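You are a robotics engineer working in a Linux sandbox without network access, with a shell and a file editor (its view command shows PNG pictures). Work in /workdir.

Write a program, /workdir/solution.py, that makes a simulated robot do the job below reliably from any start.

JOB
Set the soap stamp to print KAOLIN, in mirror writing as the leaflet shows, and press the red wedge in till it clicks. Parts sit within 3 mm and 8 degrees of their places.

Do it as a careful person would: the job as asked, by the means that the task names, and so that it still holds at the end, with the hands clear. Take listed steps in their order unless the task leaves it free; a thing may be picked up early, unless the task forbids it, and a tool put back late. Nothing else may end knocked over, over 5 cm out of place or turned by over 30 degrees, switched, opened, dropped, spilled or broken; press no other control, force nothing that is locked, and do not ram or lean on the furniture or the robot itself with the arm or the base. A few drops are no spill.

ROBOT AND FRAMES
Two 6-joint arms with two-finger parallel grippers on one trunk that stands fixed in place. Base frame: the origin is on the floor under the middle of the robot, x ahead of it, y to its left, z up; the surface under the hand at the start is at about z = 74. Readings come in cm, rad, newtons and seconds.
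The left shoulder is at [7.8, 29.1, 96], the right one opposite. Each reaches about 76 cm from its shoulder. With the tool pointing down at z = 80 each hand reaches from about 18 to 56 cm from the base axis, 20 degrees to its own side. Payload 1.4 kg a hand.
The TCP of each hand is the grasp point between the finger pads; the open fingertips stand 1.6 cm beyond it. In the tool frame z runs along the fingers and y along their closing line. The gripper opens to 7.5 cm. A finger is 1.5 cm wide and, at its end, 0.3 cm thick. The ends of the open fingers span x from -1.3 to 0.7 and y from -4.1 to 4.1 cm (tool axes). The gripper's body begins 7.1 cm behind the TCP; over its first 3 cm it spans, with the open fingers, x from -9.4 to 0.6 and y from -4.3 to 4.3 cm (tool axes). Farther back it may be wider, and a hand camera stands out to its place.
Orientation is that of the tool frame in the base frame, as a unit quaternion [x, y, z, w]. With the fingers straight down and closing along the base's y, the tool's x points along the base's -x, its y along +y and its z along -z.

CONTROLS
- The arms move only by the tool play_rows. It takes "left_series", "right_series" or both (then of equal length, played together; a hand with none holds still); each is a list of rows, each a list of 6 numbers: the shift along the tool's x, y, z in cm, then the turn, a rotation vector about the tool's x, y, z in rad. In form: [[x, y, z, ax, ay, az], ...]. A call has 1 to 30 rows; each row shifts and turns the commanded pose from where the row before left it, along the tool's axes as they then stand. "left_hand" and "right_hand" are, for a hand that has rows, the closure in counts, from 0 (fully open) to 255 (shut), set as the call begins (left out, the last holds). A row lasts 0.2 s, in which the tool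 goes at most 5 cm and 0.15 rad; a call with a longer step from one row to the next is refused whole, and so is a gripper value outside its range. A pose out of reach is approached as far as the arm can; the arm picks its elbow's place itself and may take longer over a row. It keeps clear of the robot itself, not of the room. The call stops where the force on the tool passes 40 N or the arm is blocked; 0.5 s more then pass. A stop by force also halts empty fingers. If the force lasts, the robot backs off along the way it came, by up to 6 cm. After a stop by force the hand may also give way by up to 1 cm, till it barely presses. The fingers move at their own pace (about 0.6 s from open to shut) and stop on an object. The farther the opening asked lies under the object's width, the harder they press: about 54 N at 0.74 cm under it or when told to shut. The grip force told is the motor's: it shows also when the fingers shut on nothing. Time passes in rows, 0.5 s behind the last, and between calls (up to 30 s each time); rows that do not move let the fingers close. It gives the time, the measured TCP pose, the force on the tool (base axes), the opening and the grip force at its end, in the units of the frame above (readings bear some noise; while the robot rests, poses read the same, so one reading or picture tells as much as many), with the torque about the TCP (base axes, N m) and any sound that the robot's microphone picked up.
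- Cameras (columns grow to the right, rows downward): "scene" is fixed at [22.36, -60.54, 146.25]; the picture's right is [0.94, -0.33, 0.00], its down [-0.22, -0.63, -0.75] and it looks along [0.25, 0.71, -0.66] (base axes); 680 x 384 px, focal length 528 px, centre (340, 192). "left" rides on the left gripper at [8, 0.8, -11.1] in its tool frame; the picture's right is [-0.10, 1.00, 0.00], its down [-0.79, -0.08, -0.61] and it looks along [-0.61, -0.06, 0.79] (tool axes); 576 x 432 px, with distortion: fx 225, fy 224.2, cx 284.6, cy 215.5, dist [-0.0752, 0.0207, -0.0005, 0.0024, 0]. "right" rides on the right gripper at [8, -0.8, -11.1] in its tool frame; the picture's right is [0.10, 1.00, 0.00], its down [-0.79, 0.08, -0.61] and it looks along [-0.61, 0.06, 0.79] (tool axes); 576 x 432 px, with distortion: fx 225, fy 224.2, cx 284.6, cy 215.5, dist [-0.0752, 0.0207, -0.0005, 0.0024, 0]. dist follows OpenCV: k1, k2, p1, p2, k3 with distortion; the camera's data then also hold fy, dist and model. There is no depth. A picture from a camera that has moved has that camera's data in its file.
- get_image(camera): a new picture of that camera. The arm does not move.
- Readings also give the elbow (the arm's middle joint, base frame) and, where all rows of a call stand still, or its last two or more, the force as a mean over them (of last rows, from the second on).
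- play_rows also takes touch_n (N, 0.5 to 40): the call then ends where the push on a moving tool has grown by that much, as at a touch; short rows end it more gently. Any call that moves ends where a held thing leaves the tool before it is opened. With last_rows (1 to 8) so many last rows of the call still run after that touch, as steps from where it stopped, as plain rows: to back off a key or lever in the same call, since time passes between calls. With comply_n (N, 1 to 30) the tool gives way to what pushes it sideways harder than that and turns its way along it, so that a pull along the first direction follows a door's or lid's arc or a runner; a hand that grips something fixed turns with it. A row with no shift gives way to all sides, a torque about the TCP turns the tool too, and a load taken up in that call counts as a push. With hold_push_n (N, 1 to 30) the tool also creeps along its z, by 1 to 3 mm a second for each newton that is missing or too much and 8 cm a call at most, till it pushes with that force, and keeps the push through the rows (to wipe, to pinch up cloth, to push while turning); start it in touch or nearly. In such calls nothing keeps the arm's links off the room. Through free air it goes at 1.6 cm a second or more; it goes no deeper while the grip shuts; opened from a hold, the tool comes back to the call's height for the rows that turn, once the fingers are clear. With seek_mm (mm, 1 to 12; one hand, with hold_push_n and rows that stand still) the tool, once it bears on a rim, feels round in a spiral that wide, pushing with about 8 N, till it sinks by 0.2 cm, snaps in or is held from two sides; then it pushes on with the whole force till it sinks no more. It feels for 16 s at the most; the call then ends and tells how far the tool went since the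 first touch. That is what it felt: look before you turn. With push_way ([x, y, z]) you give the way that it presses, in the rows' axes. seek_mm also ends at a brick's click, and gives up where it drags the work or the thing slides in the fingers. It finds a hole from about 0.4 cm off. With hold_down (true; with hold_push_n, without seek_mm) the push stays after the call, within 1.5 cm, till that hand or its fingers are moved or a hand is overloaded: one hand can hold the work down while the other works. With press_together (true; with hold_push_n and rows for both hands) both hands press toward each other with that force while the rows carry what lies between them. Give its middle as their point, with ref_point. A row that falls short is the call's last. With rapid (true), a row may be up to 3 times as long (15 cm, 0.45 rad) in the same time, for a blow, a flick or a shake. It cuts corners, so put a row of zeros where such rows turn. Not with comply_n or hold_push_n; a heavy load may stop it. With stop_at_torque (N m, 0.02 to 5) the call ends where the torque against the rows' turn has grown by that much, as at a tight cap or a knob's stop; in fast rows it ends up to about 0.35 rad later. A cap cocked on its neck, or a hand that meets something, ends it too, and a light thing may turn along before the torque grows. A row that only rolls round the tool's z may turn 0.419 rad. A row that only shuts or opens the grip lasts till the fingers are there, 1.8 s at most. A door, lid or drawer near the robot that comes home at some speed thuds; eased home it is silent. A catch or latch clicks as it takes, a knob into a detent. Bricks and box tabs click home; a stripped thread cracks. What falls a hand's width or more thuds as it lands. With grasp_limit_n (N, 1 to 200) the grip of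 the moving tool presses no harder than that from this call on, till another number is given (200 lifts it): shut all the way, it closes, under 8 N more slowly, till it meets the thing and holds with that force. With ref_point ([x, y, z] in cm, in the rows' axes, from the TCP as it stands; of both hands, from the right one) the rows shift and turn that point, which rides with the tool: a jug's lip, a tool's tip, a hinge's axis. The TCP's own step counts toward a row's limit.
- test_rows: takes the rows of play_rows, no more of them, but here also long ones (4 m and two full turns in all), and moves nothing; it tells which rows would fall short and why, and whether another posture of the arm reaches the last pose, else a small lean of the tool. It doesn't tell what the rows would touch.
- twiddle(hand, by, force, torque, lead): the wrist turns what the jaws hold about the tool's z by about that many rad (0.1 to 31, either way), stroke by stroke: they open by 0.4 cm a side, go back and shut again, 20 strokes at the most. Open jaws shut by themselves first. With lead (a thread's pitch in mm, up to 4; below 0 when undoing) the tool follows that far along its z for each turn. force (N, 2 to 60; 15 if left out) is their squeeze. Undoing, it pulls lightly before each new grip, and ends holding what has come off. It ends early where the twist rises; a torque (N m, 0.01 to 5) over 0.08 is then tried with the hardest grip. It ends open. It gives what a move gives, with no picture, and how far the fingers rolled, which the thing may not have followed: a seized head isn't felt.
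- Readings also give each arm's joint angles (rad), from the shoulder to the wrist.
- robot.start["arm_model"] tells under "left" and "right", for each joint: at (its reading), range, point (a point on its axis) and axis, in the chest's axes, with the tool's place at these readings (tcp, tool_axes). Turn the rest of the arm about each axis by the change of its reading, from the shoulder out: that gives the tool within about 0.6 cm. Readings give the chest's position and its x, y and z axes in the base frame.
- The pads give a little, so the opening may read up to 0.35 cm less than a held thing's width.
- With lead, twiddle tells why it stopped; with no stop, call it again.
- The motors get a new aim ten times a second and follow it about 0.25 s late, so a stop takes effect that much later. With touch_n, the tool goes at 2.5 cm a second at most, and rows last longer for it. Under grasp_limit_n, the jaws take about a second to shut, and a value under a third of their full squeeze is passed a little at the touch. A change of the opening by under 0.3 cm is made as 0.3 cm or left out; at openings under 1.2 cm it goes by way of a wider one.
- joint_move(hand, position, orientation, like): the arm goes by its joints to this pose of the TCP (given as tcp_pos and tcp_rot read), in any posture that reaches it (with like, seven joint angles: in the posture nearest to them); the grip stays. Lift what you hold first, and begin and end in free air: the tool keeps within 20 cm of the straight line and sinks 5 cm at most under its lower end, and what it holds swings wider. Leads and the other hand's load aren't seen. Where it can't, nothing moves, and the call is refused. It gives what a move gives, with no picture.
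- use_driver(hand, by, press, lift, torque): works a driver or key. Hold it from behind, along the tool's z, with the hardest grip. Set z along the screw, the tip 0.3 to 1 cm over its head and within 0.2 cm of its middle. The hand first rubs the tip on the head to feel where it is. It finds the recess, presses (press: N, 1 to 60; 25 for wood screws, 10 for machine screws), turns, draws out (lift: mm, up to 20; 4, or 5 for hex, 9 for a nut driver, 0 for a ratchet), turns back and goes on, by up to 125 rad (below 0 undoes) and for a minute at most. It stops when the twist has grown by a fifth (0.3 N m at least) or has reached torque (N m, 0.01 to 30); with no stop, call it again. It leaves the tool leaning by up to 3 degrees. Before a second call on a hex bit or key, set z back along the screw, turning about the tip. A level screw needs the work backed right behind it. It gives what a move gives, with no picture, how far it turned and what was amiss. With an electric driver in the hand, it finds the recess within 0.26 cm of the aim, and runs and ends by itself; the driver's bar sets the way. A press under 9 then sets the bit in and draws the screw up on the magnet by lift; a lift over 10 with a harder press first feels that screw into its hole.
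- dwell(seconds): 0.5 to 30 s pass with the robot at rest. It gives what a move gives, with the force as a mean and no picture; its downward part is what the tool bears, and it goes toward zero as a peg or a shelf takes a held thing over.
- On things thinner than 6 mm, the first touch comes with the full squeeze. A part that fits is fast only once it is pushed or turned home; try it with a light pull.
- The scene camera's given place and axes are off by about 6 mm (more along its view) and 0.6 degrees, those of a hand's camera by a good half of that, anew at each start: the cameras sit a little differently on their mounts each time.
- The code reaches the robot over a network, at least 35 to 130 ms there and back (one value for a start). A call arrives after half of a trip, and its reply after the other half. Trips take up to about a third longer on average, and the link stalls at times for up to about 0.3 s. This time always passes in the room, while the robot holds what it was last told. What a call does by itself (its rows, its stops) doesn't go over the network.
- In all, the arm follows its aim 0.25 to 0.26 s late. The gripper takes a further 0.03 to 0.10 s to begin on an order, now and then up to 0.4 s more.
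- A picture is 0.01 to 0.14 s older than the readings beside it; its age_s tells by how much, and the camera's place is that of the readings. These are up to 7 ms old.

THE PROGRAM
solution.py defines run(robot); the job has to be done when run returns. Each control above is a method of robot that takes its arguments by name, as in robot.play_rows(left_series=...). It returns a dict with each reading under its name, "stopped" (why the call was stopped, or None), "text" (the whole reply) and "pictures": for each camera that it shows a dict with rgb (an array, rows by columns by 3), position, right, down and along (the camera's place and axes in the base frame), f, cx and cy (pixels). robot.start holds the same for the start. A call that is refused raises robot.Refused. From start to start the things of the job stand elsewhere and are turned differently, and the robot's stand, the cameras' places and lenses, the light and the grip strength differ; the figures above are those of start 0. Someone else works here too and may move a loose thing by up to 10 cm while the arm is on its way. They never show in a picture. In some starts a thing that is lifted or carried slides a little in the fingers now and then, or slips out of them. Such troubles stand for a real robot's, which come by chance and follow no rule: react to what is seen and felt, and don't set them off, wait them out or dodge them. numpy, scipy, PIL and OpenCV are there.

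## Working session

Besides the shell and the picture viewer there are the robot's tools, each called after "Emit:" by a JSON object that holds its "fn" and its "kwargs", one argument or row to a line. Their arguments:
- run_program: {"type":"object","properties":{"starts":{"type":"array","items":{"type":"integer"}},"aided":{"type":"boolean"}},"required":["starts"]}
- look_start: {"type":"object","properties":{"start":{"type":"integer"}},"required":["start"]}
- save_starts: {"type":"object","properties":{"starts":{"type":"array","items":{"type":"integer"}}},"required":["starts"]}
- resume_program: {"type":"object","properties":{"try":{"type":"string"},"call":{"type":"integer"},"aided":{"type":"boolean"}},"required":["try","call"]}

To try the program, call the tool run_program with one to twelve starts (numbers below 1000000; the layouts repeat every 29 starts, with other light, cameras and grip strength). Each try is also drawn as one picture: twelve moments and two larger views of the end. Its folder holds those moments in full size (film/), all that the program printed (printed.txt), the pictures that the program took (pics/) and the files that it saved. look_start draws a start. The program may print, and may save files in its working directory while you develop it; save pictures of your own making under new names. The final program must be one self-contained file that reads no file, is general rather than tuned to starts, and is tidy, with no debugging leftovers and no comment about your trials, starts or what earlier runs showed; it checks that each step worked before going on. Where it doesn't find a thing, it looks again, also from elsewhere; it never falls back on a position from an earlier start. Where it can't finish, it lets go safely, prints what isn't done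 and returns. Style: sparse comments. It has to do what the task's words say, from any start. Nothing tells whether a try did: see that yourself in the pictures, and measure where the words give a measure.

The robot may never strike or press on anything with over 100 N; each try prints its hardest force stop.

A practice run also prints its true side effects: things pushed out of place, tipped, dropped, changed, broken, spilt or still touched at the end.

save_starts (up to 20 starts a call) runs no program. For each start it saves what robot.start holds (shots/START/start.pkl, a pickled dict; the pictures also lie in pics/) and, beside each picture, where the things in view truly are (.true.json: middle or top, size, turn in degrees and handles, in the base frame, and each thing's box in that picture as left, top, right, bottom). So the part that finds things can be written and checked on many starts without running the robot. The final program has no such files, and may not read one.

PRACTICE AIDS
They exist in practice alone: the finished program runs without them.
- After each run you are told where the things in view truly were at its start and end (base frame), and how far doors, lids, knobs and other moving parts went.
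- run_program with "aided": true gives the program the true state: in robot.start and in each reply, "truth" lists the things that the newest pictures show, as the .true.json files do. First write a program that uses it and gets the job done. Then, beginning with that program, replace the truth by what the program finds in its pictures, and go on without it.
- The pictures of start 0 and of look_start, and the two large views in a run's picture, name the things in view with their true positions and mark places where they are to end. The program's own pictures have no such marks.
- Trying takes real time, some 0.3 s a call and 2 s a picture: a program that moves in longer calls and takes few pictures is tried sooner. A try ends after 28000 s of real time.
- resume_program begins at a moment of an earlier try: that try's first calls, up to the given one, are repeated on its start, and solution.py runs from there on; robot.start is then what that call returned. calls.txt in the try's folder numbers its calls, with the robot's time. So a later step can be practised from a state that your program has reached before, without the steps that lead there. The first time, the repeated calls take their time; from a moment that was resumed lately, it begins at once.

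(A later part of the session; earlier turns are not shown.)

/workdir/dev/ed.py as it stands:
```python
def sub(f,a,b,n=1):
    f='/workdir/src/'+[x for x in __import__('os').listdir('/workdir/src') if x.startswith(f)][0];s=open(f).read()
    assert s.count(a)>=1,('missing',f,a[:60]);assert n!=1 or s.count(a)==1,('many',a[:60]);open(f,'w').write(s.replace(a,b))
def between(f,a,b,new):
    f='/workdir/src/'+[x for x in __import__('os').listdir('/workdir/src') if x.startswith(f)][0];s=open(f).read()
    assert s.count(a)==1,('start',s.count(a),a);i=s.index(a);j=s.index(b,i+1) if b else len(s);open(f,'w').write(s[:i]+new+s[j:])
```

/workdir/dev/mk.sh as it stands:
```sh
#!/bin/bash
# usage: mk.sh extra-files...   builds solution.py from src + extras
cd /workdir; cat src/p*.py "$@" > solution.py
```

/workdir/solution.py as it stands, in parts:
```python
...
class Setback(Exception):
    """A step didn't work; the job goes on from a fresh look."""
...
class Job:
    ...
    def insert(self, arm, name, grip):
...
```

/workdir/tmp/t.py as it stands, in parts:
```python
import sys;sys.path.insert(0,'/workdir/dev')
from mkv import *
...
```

```bash
cd /workdir && cat src/p5*.py; cat src/p6*.py
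```

```text
# ---------------------------------------------------------------- motion

# A joint starts to follow only once its command leads by this much.
FRICTION = np.array([10, 24, 20, 17, 17, 15]) * 1e-3
STIFFNESS = np.array([80, 80, 80, 10, 10, 10])
REACH = np.array([50, 50, 35, 25, 25, 20])
GRIP_FORCE, HOME_FORCE, MOST_FORCE = 22, 16, 33


class Arm:
    def __init__(self, robot, limb):
        self.robot, self.limb, self.hand = robot, limb, limb.hand
        self.reply = robot.start
        self.command = self.goal = None
        self.bias, self.lean, self.sag, self.learnt_at = np.zeros((4, 6))
        self.clicked = False

    def call(self, control, **arguments):
        self.reply = getattr(self.robot, control)(**arguments)
        self.limb.read(self.reply)
        for sound in re.findall("snap|click|pop", str(self.reply.get("heard", ""))):
            self.clicked = sound != "pop"

    def rows(self, rows, **options):
        """Whether all rows were played as given."""
        for k in range(0, len(rows), 30):
            self.call("play_rows", **{f"{self.hand}_series": np.round(rows[k:k + 30], 6).tolist()}, **options)
            if self.reply["stopped"] or "as far as the arm can" in self.reply["text"]:
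                return False
        return True

    def play(self, commands, **options):
        rows, at = [], self.command
        for T in commands:
            whole = step_between(at, T)
            for left in range(int(max(norm(whole[:3]) / 4, norm(whole[3:]) / 0.13)) + 1, 0, -1):
                rows.append(step_between(at, T) / left)
                at = at @ step(rows[-1])
        self.command = None
        if not self.rows(rows, **options):
            raise Setback(f"the {self.hand} arm stopped: {self.reply['stopped'] or 'out of reach'}")
        self.command = at

    def regain(self, height):
        """Rises out of any contact and makes the command known again."""
        goal = self.limb.read_pose[2, 3] + height
        for _ in range(8):
            if self.limb.read_pose[2, 3] >= goal:
                break
            self.rows([np.r_[self.limb.read_pose[2, :3] * 0.7, 0, 0, 0]] * 3)
        q = np.clip(self.limb.joints, JOINT_LOW + 0.02, JOINT_HIGH - 0.02)
        T = forward(self.limb.base, q)
        self.call("joint_move", hand=self.hand, like=self.reply[f"{self.hand}_joint angles"],
                  position=T[:3, 3].tolist(), orientation=Rotation.from_matrix(T[:3, :3]).as_quat().tolist())
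        self.command, self.goal = T, self.limb.joints
        self.lean, self.sag = np.zeros((2, 6))

    def give(self, q, point=(0, 0, 0)):
        """How far each joint yields to 1 N that pulls down at this point of the tool."""
        return -jacobian(lambda x: apply(forward(self.limb.base, x), point)[2] / 100, q) / STIFFNESS

    def drive(self, waypoints, pace, pause=0, load=(0, (0, 0, 0))):
        """Takes the joint readings through the waypoints at pace cm a row; load is a weight and where it hangs."""
        commands = []
        if joint_room(np.array(waypoints)) < 0:
            raise Setback(f"the {self.hand} arm can't reach that far")
        for q in waypoints:
            move = q - self.goal
            lean = np.where(abs(move) > 0.003, np.sign(move), self.lean)
            path = np.linspace(self.goal, q, int(abs(move * REACH).max() / pace) + 2)
            commands += list(path[int(np.all(lean == self.lean)):] + lean * FRICTION)
            commands += commands[-1:] * pause
            self.goal, self.lean = q, lean
        commands += commands[-1:] * 2
        self.limb.sense = self.lean[0]
        sags = np.linspace(self.sag, load[0] * self.give(self.goal, load[1]), len(commands))
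        self.sag = sags[-1]
        self.play([forward(self.limb.base, q) for q in np.clip(commands + self.bias - sags, JOINT_LOW, JOINT_HIGH)])

    def line(self, A, B, pace=0.5, **load):
        """Moves the tool straight from where it was sent to, near the true pose A, to the true pose B."""
        whole = step_between(A, B)
        shares = np.linspace(0, 1, int(norm(whole[:3]) / 1.7) + 2)[1:]
        self.drive(self.limb.joints_for(np.array([A @ step(whole * s) for s in shares]), self.lean[0]), pace, **load)

    def rise(self, height):
        T = self.limb.tool(self.goal, self.lean[0])
        self.line(T, raised(T, height), 0.8)

    def relax(self):
        """Takes the push off whatever the hand bears on."""
        self.goal, self.lean = self.limb.joints, np.zeros(6)
        self.play([forward(self.limb.base, np.clip(self.goal + self.bias, JOINT_LOW, JOINT_HIGH))] * 3)

    def lower_to(self, height):
        """Brings a held block down till it stands, with the tool at about this height."""
        self.relax()
        self.rise(min(height - self.limb.tool()[2, 3], 0) - 0.1)
        self.relax()

    def approach(self, T, height=1.5, sense=1):
        """Comes down to the true pose T with every joint running the same way each time."""
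        above, goal = self.limb.joints_for(np.array([raised(T, height), T]), sense)
        way = np.where(abs(goal - above) > 0.003, np.sign(goal - above), 1)
        way[0] = sense
        self.drive([above, np.clip(above - 1.4 * way * FRICTION, JOINT_LOW, JOINT_HIGH), above, goal], 0.6)
        gain = 0.8 if norm(goal - self.learnt_at) > 0.3 else 0.5
        self.bias = np.clip(self.bias + gain * (goal - self.limb.joints), -0.04, 0.04)
        self.learnt_at = goal

    def open_to(self, width):
        closure = round(255 * max(1 - width / FULL_OPENING, 0))
        if not self.rows(np.zeros((1, 6)), **{f"{self.hand}_hand": closure}):
            self.command = None
            raise Setback(f"the {self.hand} hand didn't open freely")

    def squeeze(self, force=GRIP_FORCE):
        self.play([self.command] * 2, grasp_limit_n=force, **{f"{self.hand}_hand": 255})

    def press(self, opening):
        """Pushes straight down, ever harder, till a click is heard; lets go while it still pushes."""
        base = self.limb.base
        rest, per_newton = inverse(base, self.command), self.give(self.limb.joints)

        def push(*forces):
            self.play([forward(base, np.clip(rest + force * per_newton, JOINT_LOW, JOINT_HIGH)) for force in forces])

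        for force in range(6, 40, 3):
            push(force - 1.5, force, force)
            if norm(self.reply[f"{self.hand}_wrist_force"]) > (HOME_FORCE if self.clicked else MOST_FORCE):
                break
        push(*np.linspace(force, 2, 6))
        self.open_to(opening)
        push(0, 0)


# ---------------------------------------------------------------- the job

HOVER, GAP, SHOVE = RIM - FLOOR + 0.3, 0.65, 0.7
ASIDES = ((0, 0), (-0.15, 0), (-0.15, 0.18), (-0.15, -0.18), (-0.3, 0), (0.1, 0))
HOLDER_WEIGHT = 5.3
MOST_MOVES, MOST_SETBACKS, MOST_HOLDER_MOVES = 24, 10, 4


class Job:
    def __init__(self, robot):
        self.robot = robot
        self.world = World(robot.start)
        self.planner = Planner(self.world)
        self.arms = {hand: Arm(robot, limb) for hand, limb in self.world.limbs.items()}
        self.busy, self.holder_moves, self.misprints = None, 0, []

    # ---- looking and travelling

    def look(self, arm, around=None, half=8.0, holder_wanted=False):
        picture = self.robot.get_image(camera=arm.hand)["pictures"][arm.hand]
        area = None if around is None else (np.array(around[:2]), np.broadcast_to(half, 2))
        return self.world.observe(arm.hand, picture, area, holder_wanted)

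    def travel(self, arm, T):
        if self.planner.hemmed_in(arm.limb):
            arm.rise(3)
        waypoints = self.planner.route(arm.limb, arm.limb.joints_for(T))
        if waypoints is None:
            raise Setback("no clear way")
        arm.drive(waypoints, 3.5, pause=1)

    def arrive(self, arm, T, sense=1):
        self.travel(arm, raised(T, 1.5))
        arm.approach(T, sense=sense)

    def park(self):
        if self.busy:
            self.travel(self.busy, high_pose(self.busy.hand, *PARK))
            self.busy = None

    def take(self, hand):
        if self.busy is not self.arms[hand]:
            self.park()
            self.busy = self.arms[hand]
        return self.busy

    def survey(self):
        for hand, arm in self.arms.items():
            if arm.goal is None:
                self.world.observe(hand, self.robot.start["pictures"][hand], WORK_AREA, True)
            arm.regain(0)
            arm.drive([arm.limb.joints_for(high_pose(hand, *PARK))], 3.5)
        for hand, arm in self.arms.items():
            for entry in SURVEY:
                arm.drive([arm.limb.joints_for(high_pose(hand, *entry))], 3.5, pause=1)
                self.look(arm, *WORK_AREA, True)
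            arm.drive([arm.limb.joints_for(high_pose(hand, *PARK))], 3.5)
        return True

    def inspect(self, xy, distance, bearing=None, half=12.0):
        """Looks at a place with whichever hand sees it best; tells which parts showed, or None if neither can."""
        loaded = [hand for hand in HANDS if self.world.on(hand)]
        views = {hand: self.planner.viewpoint(hand, np.array([*xy, TABLE_Z + 1.5]), distance, bearing)
                 for hand in loaded or HANDS}
        hand = max(views, key=lambda hand: views[hand][0] + (self.arms[hand] is self.busy))
        if views[hand][1] is None:
            return None
        arm = self.take(hand)
        self.arrive(arm, views[hand][1])
        return self.look(arm, xy, half, True)

    def examine(self, name, xy):
        """Looks at a thing from three sides, to tell whether it is this part and how it lies."""
        world, sightings = self.world, []
        for bearing in (0, 1.7, -1.7):
            seen = self.inspect(xy, 19, bearing, 6.0)
            if seen is None:
                continue
            near = [other for other in seen if other != HOLDER and norm(world.place(other)[:2, 3] - xy) < TOUCHING]
            if set(near) - {WEDGE} or (name != WEDGE and (near or name in seen)):
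                return
            if not sightings:
                spots = [spot for spot in world.spots if norm(spot - xy) < 2]
                if not (spots or name in world.parts):
                    continue
                xy = world.place(name)[:2, 3] if name in world.parts else spots[0]
            sightings.append(world.sighting(self.busy.limb))
        if sightings and not world.see_fallen(name, xy, sightings):
            world.forget(name)

    def search(self, name):
        """Looks round where the part was last, then over the whole table."""
        world = self.world
        if name in world.parts:
            return
        last = world.last_place.get(name, WORK_AREA[0])
        grid = sorted(product((32, 47, 60), (-16, 0, 16, 30)), key=lambda xy: norm(xy - last))
        examined = []
        for xy in [last] * (name in world.last_place) + [np.array(xy, float) for xy in grid]:
            self.inspect(xy, 30, half=16.0)
            if name == WEDGE and name in world.parts and name in world.last_place:
                self.examine(name, world.place(name)[:2, 3])
            for spot in sorted(world.strays(), key=lambda spot: norm(spot - xy)):
                if name in world.parts or name == HOLDER or norm(spot - xy) > 14:
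                    break
                if gap_to(examined, spot) > 2.5:
                    examined.append(spot)
                    self.examine(name, spot)
            if name in world.parts:
                return
        if name != HOLDER and self.rake(name):
            raise Setback(f"the {name} lay in the channel")
        raise Lost(f"the {name} isn't to be found")

    # ---- handling

    def pick(self, name, grip):
        world, arm = self.world, self.take(grip.hand)
        planned = world.place(name)

        def target():
            return world.place(name) @ grip.tool

        def confirm():
            self.arrive(arm, raised(target(), LOOK_RISE))
            setting = TABLE if upright(planned) else HAND
            if not (name in self.look(arm, planned[:3, 3], 7.0) or world.track(arm.limb, name, setting)):
                world.forget(name)
                raise Setback(f"the {name} isn't where it was")
            if far_apart(planned, flipped_like(name, world.place(name), planned)):
                raise Setback(f"the {name} has moved")

        arm.open_to(grip.width + OPEN_BY)
        confirm()
        for attempt in range(4):
            arm.approach(raised(target(), 2.0))
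            self.look(arm)
            shown = world.track(arm.limb, name, HAND)
            miss = inv(target())[:3, :3] @ (arm.limb.tool() - raised(target(), 2.0))[:3, 3]
            if not shown and attempt == 0:
                confirm()
            elif np.all(abs(miss) < (0.17, 0.3, 0.2)):
                break
        arm.line(raised(target(), 2.0), target())
        if arm.limb.tool()[2, 3] > target()[2, 3] + 0.5:
            raise Setback(f"the fingers met something over the {name}")
        arm.squeeze()
        if not SIZE[name].min() - 0.3 < arm.limb.opening < grip.width + 0.2:
            arm.open_to(grip.width + OPEN_BY)
            world.forget(name)
            raise Setback(f"the fingers missed the {name}")
        world.attach(arm.limb, name)
        arm.rise(LOOK_RISE)
        return arm

    def has_slid(self, name, grip):
        held = self.world.local(name)
        return far_apart(flipped_like(name, inv(grip.tool), held), held, 0.7, 0.25)

    def release(self, arm, name, parent, width):
        self.world.detach(name, parent)
        arm.open_to(width + OPEN_BY)
        arm.rise(LOOK_RISE)

    def set_down(self, arm, name, grip):
        world = self.world

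        def target():
            T = grip.goal @ grip.tool
            return raised(T, lowest(name, grip.goal) - lowest(name, T @ world.local(name)))

        self.arrive(arm, raised(target(), LOOK_RISE))
        self.look(arm, grip.goal[:3, 3])
        if self.has_slid(name, grip):
            raise Setback(f"the {name} has slid in the fingers")
        arm.approach(raised(target(), 1.5))
        arm.line(raised(target(), 1.5), raised(target(), -0.15))
        self.release(arm, name, TABLE, grip.width)

    def insert(self, arm, name, grip):
        world = self.world
        gap = world.row_excess(name) / 2 + 0.07 if name == WEDGE else world.row_excess(name) + GAP
        hover, asides = HOVER + 0.3 * (name == WEDGE), list(ASIDES)
        arm.clicked = False

        def target(along, height):
            place = pose(np.add((along, 0, height), (*asides[0], 0))) @ slot(name)
            return world.place(HOLDER) @ place @ grip.goal @ inv(world.local(name))

        def miss():
            """How far the block's foot is from its place."""
            foot = apply(inv(world.place(HOLDER)) @ world.place(name), -SIZE[name][2] / 2 * UP)
            return foot - (slot(name)[0, 3], 0, FLOOR) - (*asides[0], 0)

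        def look(in_view=False):
            seen = self.look(arm)
            if (in_view and name not in seen) or self.has_slid(name, grip):
                raise Setback(f"the {name} doesn't sit right in the fingers")
            for last in ORDER[:ORDER.index(name)][-1:] * (HOLDER in seen):
                world.see_seated(arm.limb, last)
            return HOLDER in seen

        def went_in():
            arm.line(target(gap, hover), target(gap, 0.1))
            if miss()[2] > 0.3:
                arm.rise(-miss()[2])
            if miss()[2] < 0.5 and name != WEDGE:
                arm.line(target(gap, 0.1), target(-SHOVE, np.clip(miss()[2], 0.1, 0.25)), 0.25)
                arm.lower_to(target(0, 0)[2, 3])
            world.belief.loosen(HOLDER, NUDGED / 3)
            return miss()[2] < 0.5

        sense = np.sign(arm.limb.joints_for(target(0, 0))[0] - arm.limb.joints_for(target(1, 0))[0])
        self.arrive(arm, target(gap, SLOT_RISE), sense)
        if not look(True):
            self.find_holder_again()
            self.arrive(arm, target(gap, SLOT_RISE), sense)
            look()
        for slack in np.linspace(0.1, 0.2, 12):
            arm.approach(target(gap, hover), sense=sense)
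            if not look() and world.holder_due:
                self.find_holder_again()
                self.arrive(arm, target(gap, SLOT_RISE), sense)
            elif abs(miss()[1]) < slack and abs(miss()[0] - gap) < slack + (0.05 if name == WEDGE else 0.12):
                if went_in():
                    return self.leave_in_row(arm, name, grip)
                asides.append(asides.pop(0))
        raise Setback(f"the {name} doesn't go into the channel")

    def leave_in_row(self, arm, name, grip):
        self.world.belief.loosen(HOLDER, NUDGED)
        self.release(arm, name, HOLDER, grip.width)

    def unseated(self, letters):
        """Which of these letters don't show in the row, from here or from above."""
        world, holder_shown = self.world, False
        later = (self.inspect(world.place(HOLDER)[:2, 3], 24, bearing) for bearing in (None, 0, 1.5, -1.5))
        for seen in chain([self.look(self.busy)], later):
            if seen and HOLDER in seen:
                holder_shown = True
                letters = [name for name in letters if not world.see_seated(self.busy.limb, name)]
            if not letters:
                break
        if not holder_shown:
            world.forget(HOLDER)
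            raise Setback("the holder isn't where it was")
        return letters

    def find_holder_again(self):
        """Looks at the holder from above; any plan is void if it has moved."""
        before = self.world.place(HOLDER)
        if HOLDER not in (self.inspect(before[:2, 3], 28) or ()):
            self.world.forget(HOLDER)
            raise Setback("the holder isn't where it was")
        if far_apart(before, self.world.place(HOLDER)):
            raise Setback("the holder has moved")

    def grip_at_holder(self, hand, tool, width, force, under=0.35):
        """Closes the fingers at this pose in the holder; tells whether they hold a thing of about this width."""
        world, arm = self.world, self.take(hand)

        def target(height=0.0):
            return raised(world.place(HOLDER) @ tool, height)

        arm.open_to(width + OPEN_BY)
        self.arrive(arm, target(SLOT_RISE))
        if HOLDER not in self.look(arm):
            self.find_holder_again()
            self.arrive(self.take(hand), target(SLOT_RISE))
        for _ in range(4):
            arm.approach(target(1.6))
            self.look(arm)
            if np.all(abs(step_between(target(1.6), arm.limb.tool())[:2]) < (0.2, 0.12)):
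                break
        arm.line(target(1.6), target())
        over = (arm.limb.tool() - target())[2, 3]
        if over > 0.45:
            raise Setback("the fingers met something at the holder")
        if over < -0.15:
            arm.rise(-over)
        arm.squeeze(force)
        if width - under < arm.limb.opening < width + 0.15:
            return True
        # Shut fingers may have sunk into the channel, and would take the holder along if they opened there.
        if arm.limb.opening > 0.3:
            arm.open_to(arm.limb.opening + 0.5)
        arm.rise(2)
        return False

    def grip_in_row(self, name, force):
        """Takes hold of a part that stands in the channel."""
        world = self.world
        grip = best_of(self.planner.insertions(name, world.place(HOLDER)))
        if grip is None:
            raise Setback(f"the {name} can't be reached in the holder")
        tool = pose((world.excess(name) + 0.2, 0, 0.25)) @ slot(name) @ grip.tool
        if not self.grip_at_holder(grip.hand, tool, grip.width, force):
            world.forget(name)
            raise Setback(f"the {name} doesn't stand in the channel")
        return self.busy, grip

    def rake(self, name):
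        """Feels along the free end of the channel for a stray block, and lifts it out."""
        world = self.world
        grip = best_of(self.planner.insertions(name, world.place(HOLDER)))
        places = np.arange(0.5, CHANNEL_HALF - slot(name)[0, 3], 1.7) + world.row_excess(name)
        for along in places if grip else ():
            if self.grip_at_holder(grip.hand, pose((along, 0, -0.08)) @ slot(name) @ grip.tool, 3.0, GRIP_FORCE, 2.3):
                world.put(name, grip.hand, inv(grip.tool), IN_HAND)
                self.busy.rise(LOOK_RISE)
                return True
        return False

    def move_holder(self):
        """Carries the holder to a handier place; tells whether there was a way to."""
        world = self.world
        grip = self.planner.carrying() if self.holder_moves < MOST_HOLDER_MOVES else None
        if grip is None:
            return False
        self.holder_moves += 1
        if not self.grip_at_holder(grip.hand, grip.tool, grip.width, 200):
            raise Setback("the fingers missed the holder")
        arm, A, B = self.busy, world.place(HOLDER) @ grip.tool, grip.goal @ grip.tool
        load = HOLDER_WEIGHT, apply(inv(grip.tool), RIM / 2 * UP)
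        try:
            arm.line(A, raised(A, CARRY_RISE), load=load)
            arm.line(raised(A, CARRY_RISE), raised(B, CARRY_RISE), 0.8, load=load)
            arm.line(raised(B, CARRY_RISE), raised(B, 3), load=load)
            arm.line(raised(B, 3), B, 0.3)
        finally:
            if arm.command is None:
                arm.regain(0)
                arm.rise(B[2, 3] - arm.limb.tool()[2, 3] if arm.limb.opening > 0.3 else 0)
            world.put(HOLDER, TABLE, resting(HOLDER, arm.limb.tool() @ inv(grip.tool)), ON_TABLE)
            arm.open_to(grip.width + OPEN_BY)
            arm.rise(LOOK_RISE)
        self.find_holder_again()
        return True

    def make_room(self, name):
        other, grip = self.planner.clearing(name)
        if grip is None:
            self.move_holder()
            return
        arm = self.pick(other, grip)
        self.planner.shifted |= {other} - set(ORDER)
        self.set_down(arm, other, grip)

    def close_up(self, name):
        arm, grip = self.grip_in_row(name, GRIP_FORCE)
        T = arm.limb.tool(arm.goal, arm.lean[0])
        arm.line(T, pose(-(self.world.excess(name) + SHOVE) * self.world.place(HOLDER)[:3, 0]) @ T, 0.25)
        arm.lower_to(T[2, 3])
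        self.leave_in_row(arm, name, grip)

    def set_part(self, name):
        world = self.world
        for wanted in (HOLDER, name):
            self.search(wanted)
        if world.parts[name].parent == TABLE:
            if not self.planner.handy(world.place(HOLDER), TILTS[:5]) and self.move_holder():
                return False
            grip, straight = self.planner.next_move(name)
            if grip is None:
                self.make_room(name)
                raise Setback(f"the {name} couldn't be gripped where it lay")
            (self.insert if straight else self.set_down)(self.pick(name, grip), name, grip)
        elif name != WEDGE and self.unseated([name]):
            world.forget(name)
            raise Setback(f"the {name} isn't in the channel")
        elif world.excess(name) > (0.3 if name == ORDER[-2] else 0.7):
            self.close_up(name)
        else:
            return True
        return False

    def lock(self):
        """Sets the wedge and pushes it home, held by its sides so that it can't tip."""
        if not self.set_part(WEDGE):
            return False
        if not any(arm.clicked for arm in self.arms.values()):
            arm, grip = self.grip_in_row(WEDGE, 200)
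            arm.press(grip.width + OPEN_BY)
            self.leave_in_row(arm, WEDGE, grip)
            if not arm.clicked:
                raise Setback("the wedge didn't click")
        return True

    def recover(self):
        """Gets the busy hand free and empty."""
        arm, world = self.busy, self.world
        if arm is None:
            return
        if not world.on(arm.hand) and arm.reply[f"{arm.hand}_grasp_force"] > 5:
            arm.open_to(arm.limb.opening + OPEN_BY)
        if arm.command is None:
            arm.regain(2.5)
        elif arm.limb.tool()[2, 3] < TABLE_Z + 6:
            arm.rise(3)
        for name in world.on(arm.hand):
            if arm.limb.opening < 0.7:
                world.drop(name)
                arm.open_to(4)
                continue
            grip = self.planner.unloading(arm.limb, name)
            if grip is None:
                raise Setback(f"the {name} can't be set down")
            self.set_down(arm, name, grip)

    def persist(self, step, *arguments):
        """Repeats a step until it tells that it is done."""
        setbacks, self.planner.failures = 0, []
        for _ in range(MOST_MOVES):
            try:
                self.recover()
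                if step(*arguments):
                    return True
            except (Setback, self.robot.Refused, ArithmeticError, LookupError, ValueError, cv2.error) as trouble:
                print("Setback:", trouble)
                if self.busy:
                    self.planner.failures.append((self.busy.hand, self.busy.limb.tool()))
                setbacks += 5 if isinstance(trouble, Lost) else 1
                if setbacks >= MOST_SETBACKS:
                    break
        return False

    def withdraw(self):
        self.park()
        return True

    def proofread(self):
        self.search(HOLDER)
        self.misprints = self.unseated(LETTERS)
        return True

    def work(self):
        """Tells what isn't done, if anything."""
        if not self.persist(self.survey):
            return "the hands couldn't look over the table"
        for k, name in enumerate(LETTERS):
            if not self.persist(self.set_part, name):
                return f"the wedge and the letters {', '.join(LETTERS[k:])} aren't set"
        if not self.persist(self.lock):
            return "the letters are set, but the wedge hasn't clicked"
        if not self.persist(self.proofread):
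            return "the row couldn't be checked"
        if self.misprints:
            return f"the letters {', '.join(self.misprints)} don't show in their places"


def run(robot):
    job = Job(robot)
    undone = job.work()
    if not job.persist(job.withdraw):
        print("Not done: a hand isn't clear.")
    print(f"Not done: {undone}." if undone else "The stamp reads KAOLIN in mirror writing, and the wedge has clicked.")
```

```bash
cd /workdir && cat > tmp/e.py <<'EOF'
import sys; sys.path.insert(0,'/workdir/dev')
from ed import *
sub('p5','''raise Setback(f"the {self.hand} hand didn't open freely")''','''raise Setback(f"the {self.hand} arm was stopped or fell short as the hand opened")''')
EOF
python3 tmp/e.py && dev/mk.sh && python3 -m py_compile solution.py && wc solution.py && awk 'length>120' solution.py | wc -l; grep -n -i -E "truth|open\(|imwrite|pickle|dbg|debug|np\.load|np\.save|imread|sleep|start [0-9]|trial" solution.py; grep -n "print(" solution.py; grep -n "#" solution.py; sed -n 1,30p solution.py
```

```text
  2346  13413 112034 solution.py
0
2309:                print("Setback:", trouble)
2345:        print("Not done: a hand isn't clear.")
2346:    print(f"Not done: {undone}." if undone else "The stamp reads KAOLIN in mirror writing, and the wedge has clicked.")
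32:# ---------------------------------------------------------------- poses
94:# ---------------------------------------------------------------- arms
146:# ---------------------------------------------------------------- parts
227:# ---------------------------------------------------------------- hand
230:# Cuts through a finger: height over its tip, x of its back edge, thickness.
240:# ---------------------------------------------------------------- pictures
329:# ---------------------------------------------------------------- edges in a picture
467:# ---------------------------------------------------------------- blocks in a picture
758:# ---------------------------------------------------------------- what is known
811:# What lies between an arm's readings and its true pose: spread and mean.
944:# What a fit is off by: a share of its range, then its pose.
1262:        # A lost block may lie right against another.
1328:        # Polished things mirror the table, so away from the parts anything at all counts as tall.
1355:# ---------------------------------------------------------------- planning
1357:# Balls round the gripper, wrist and camera, with room to spare: x, y, z in the tool, and radius.
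1373:# Poses high over everything, for the left hand: position, yaw and tilt.
1755:# ---------------------------------------------------------------- motion
1757:# A joint starts to follow only once its command leads by this much.
1891:# ---------------------------------------------------------------- the job
1907:    # ---- looking and travelling
2005:    # ---- handling
2174:        # Shut fingers may have sunk into the channel, and would take the holder along if they opened there.
"""Sets the soap stamp to print KAOLIN and locks it with the red wedge.

Lengths are in cm, angles in rad, and a pose is a 4x4 matrix. The holder's x runs along its
channel toward the red end; a part's x is its width, y the letter's up, z its height.
"""
import re
from dataclasses import dataclass
from functools import lru_cache, partial
from itertools import chain, product

import cv2
import numpy as np
from scipy import ndimage
from scipy.spatial.transform import Rotation

inv = np.linalg.inv
norm = np.linalg.norm
deg = np.radians
UP = np.array([0.0, 0.0, 1.0])
HANDS = ("left", "right")
SIDE = {"left": 1, "right": -1}


class Setback(Exception):
    """A step didn't work; the job goes on from a fresh look."""


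class Lost(Setback):
    """A search of the whole table found nothing."""
```

Emit:
{"fn": "run_program", "kwargs": {
  "starts": [142]
}}

```text
start 142: the program ran to its end; ended at 592 s after 271 calls; force stops 0; side effects: none; picture: runs/056_start142/film.png
truly, at the start (base frame, cm): stamp holder middle [55.4, 17.4, 75.8], turned 157.0 degrees; letter n block middle [47.8, 3.1, 75.2], turned -160.0 degrees; letter i block middle [55.1, -12.3, 75.2], turned -96.0 degrees; letter l block middle [45.0, 14.4, 75.2], turned -120.0 degrees; letter o block middle [41.3, 9.6, 75.2], turned 25.0 degrees; letter a block middle [34.9, -0.3, 75.2], turned -98.0 degrees; letter k block middle [51.7, -8.6, 75.2], turned -180.0 degrees; lock wedge middle [45.3, -6.2, 75.0], turned -35.0 degrees; letter t block middle [43.3, 20.0, 75.2], turned -90.0 degrees; silicone end plug middle [47.8, -30.0, 75.0], turned -90.0 degrees; column mould base middle [54.8, -45.0, 82.5], turned -90.0 degrees; letter e block middle [49.8, -3.0, 75.2], turned -90.0 degrees; battery pack middle [47.3, 38.0, 76.2], turned -90.0 degrees; mould tube middle [53.3, -21.0, 80.0], turned -90.0 degrees; flower screen middle [56.8, -30.0, 75.1], turned -90.0 degrees; kaolin dose jar middle [56.3, 36.5, 76.7], turned -90.0 degrees
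truly, at the end (base frame, cm): stamp holder middle [55.4, 17.4, 75.8], turned 157.0 degrees; letter n block middle [59.1, 15.7, 77.9], turned 157.0 degrees; letter i block middle [58.0, 16.2, 77.9], turned -23.0 degrees; letter l block middle [56.9, 16.7, 77.9], turned 157.0 degrees; letter o block middle [55.6, 17.3, 77.9], turned -23.0 degrees; letter a block middle [54.4, 17.8, 77.9], turned 157.0 degrees; letter k block middle [53.0, 18.4, 77.9], turned 157.0 degrees; lock wedge middle [51.7, 19.0, 77.8], turned -24.0 degrees; stand post middle [47.3, 52.5, 82.8], turned -90.0 degrees; battery pack middle [47.3, 38.0, 76.2], turned -90.0 degrees; clamp knob middle [47.3, 45.5, 75.0], turned -90.0 degrees; silicone end plug middle [47.8, -30.0, 75.0], turned -90.0 degrees; letter t block middle [43.3, 20.0, 75.2], turned -90.0 degrees; column mould base middle [54.8, -45.0, 82.5], turned -90.0 degrees; kaolin dose jar middle [56.3, 36.5, 76.7], turned -90.0 degrees; holder arm middle [55.3, 48.3, 74.7], turned -180.0 degrees
Setback: the O has moved
The stamp reads KAOLIN in mirror writing, and the wedge has clicked.
```

View /workdir/runs/056_start142/film.png

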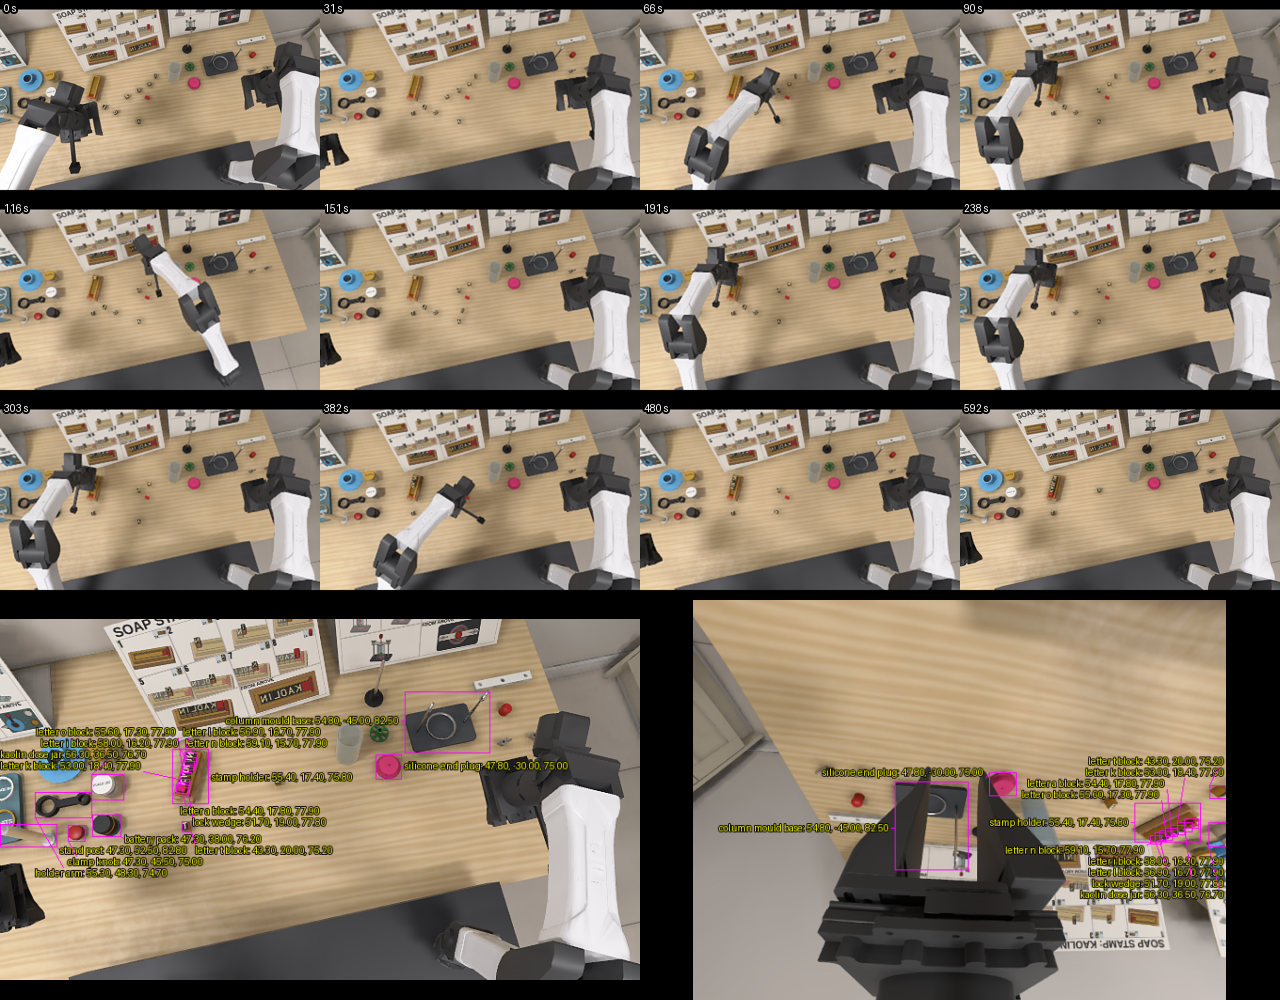

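```bash
cd /workdir && ls runs/056_start142 runs/056_start142/film; grep -i -E "click|snap|thud|pop" runs/056_start142/calls.txt | head; tail -3 runs/056_start142/calls.txt; df -h /workdir | tail -1
```

```text
runs/056_start142:
calls.txt
film
film.png
pics
printed.txt
solution.py

runs/056_start142/film:
00_0s.png
01_31s.png
02_66s.png
03_90s.png
04_116s.png
05_151s.png
06_191s.png
07_238s.png
08_303s.png
09_382s.png
10_480s.png
11_592s.png
269 586.9 s play_rows
270 587.0 s get_image
271 592.1 s play_rows
/dev/vda        252G  9.8G   72G  12% /
```

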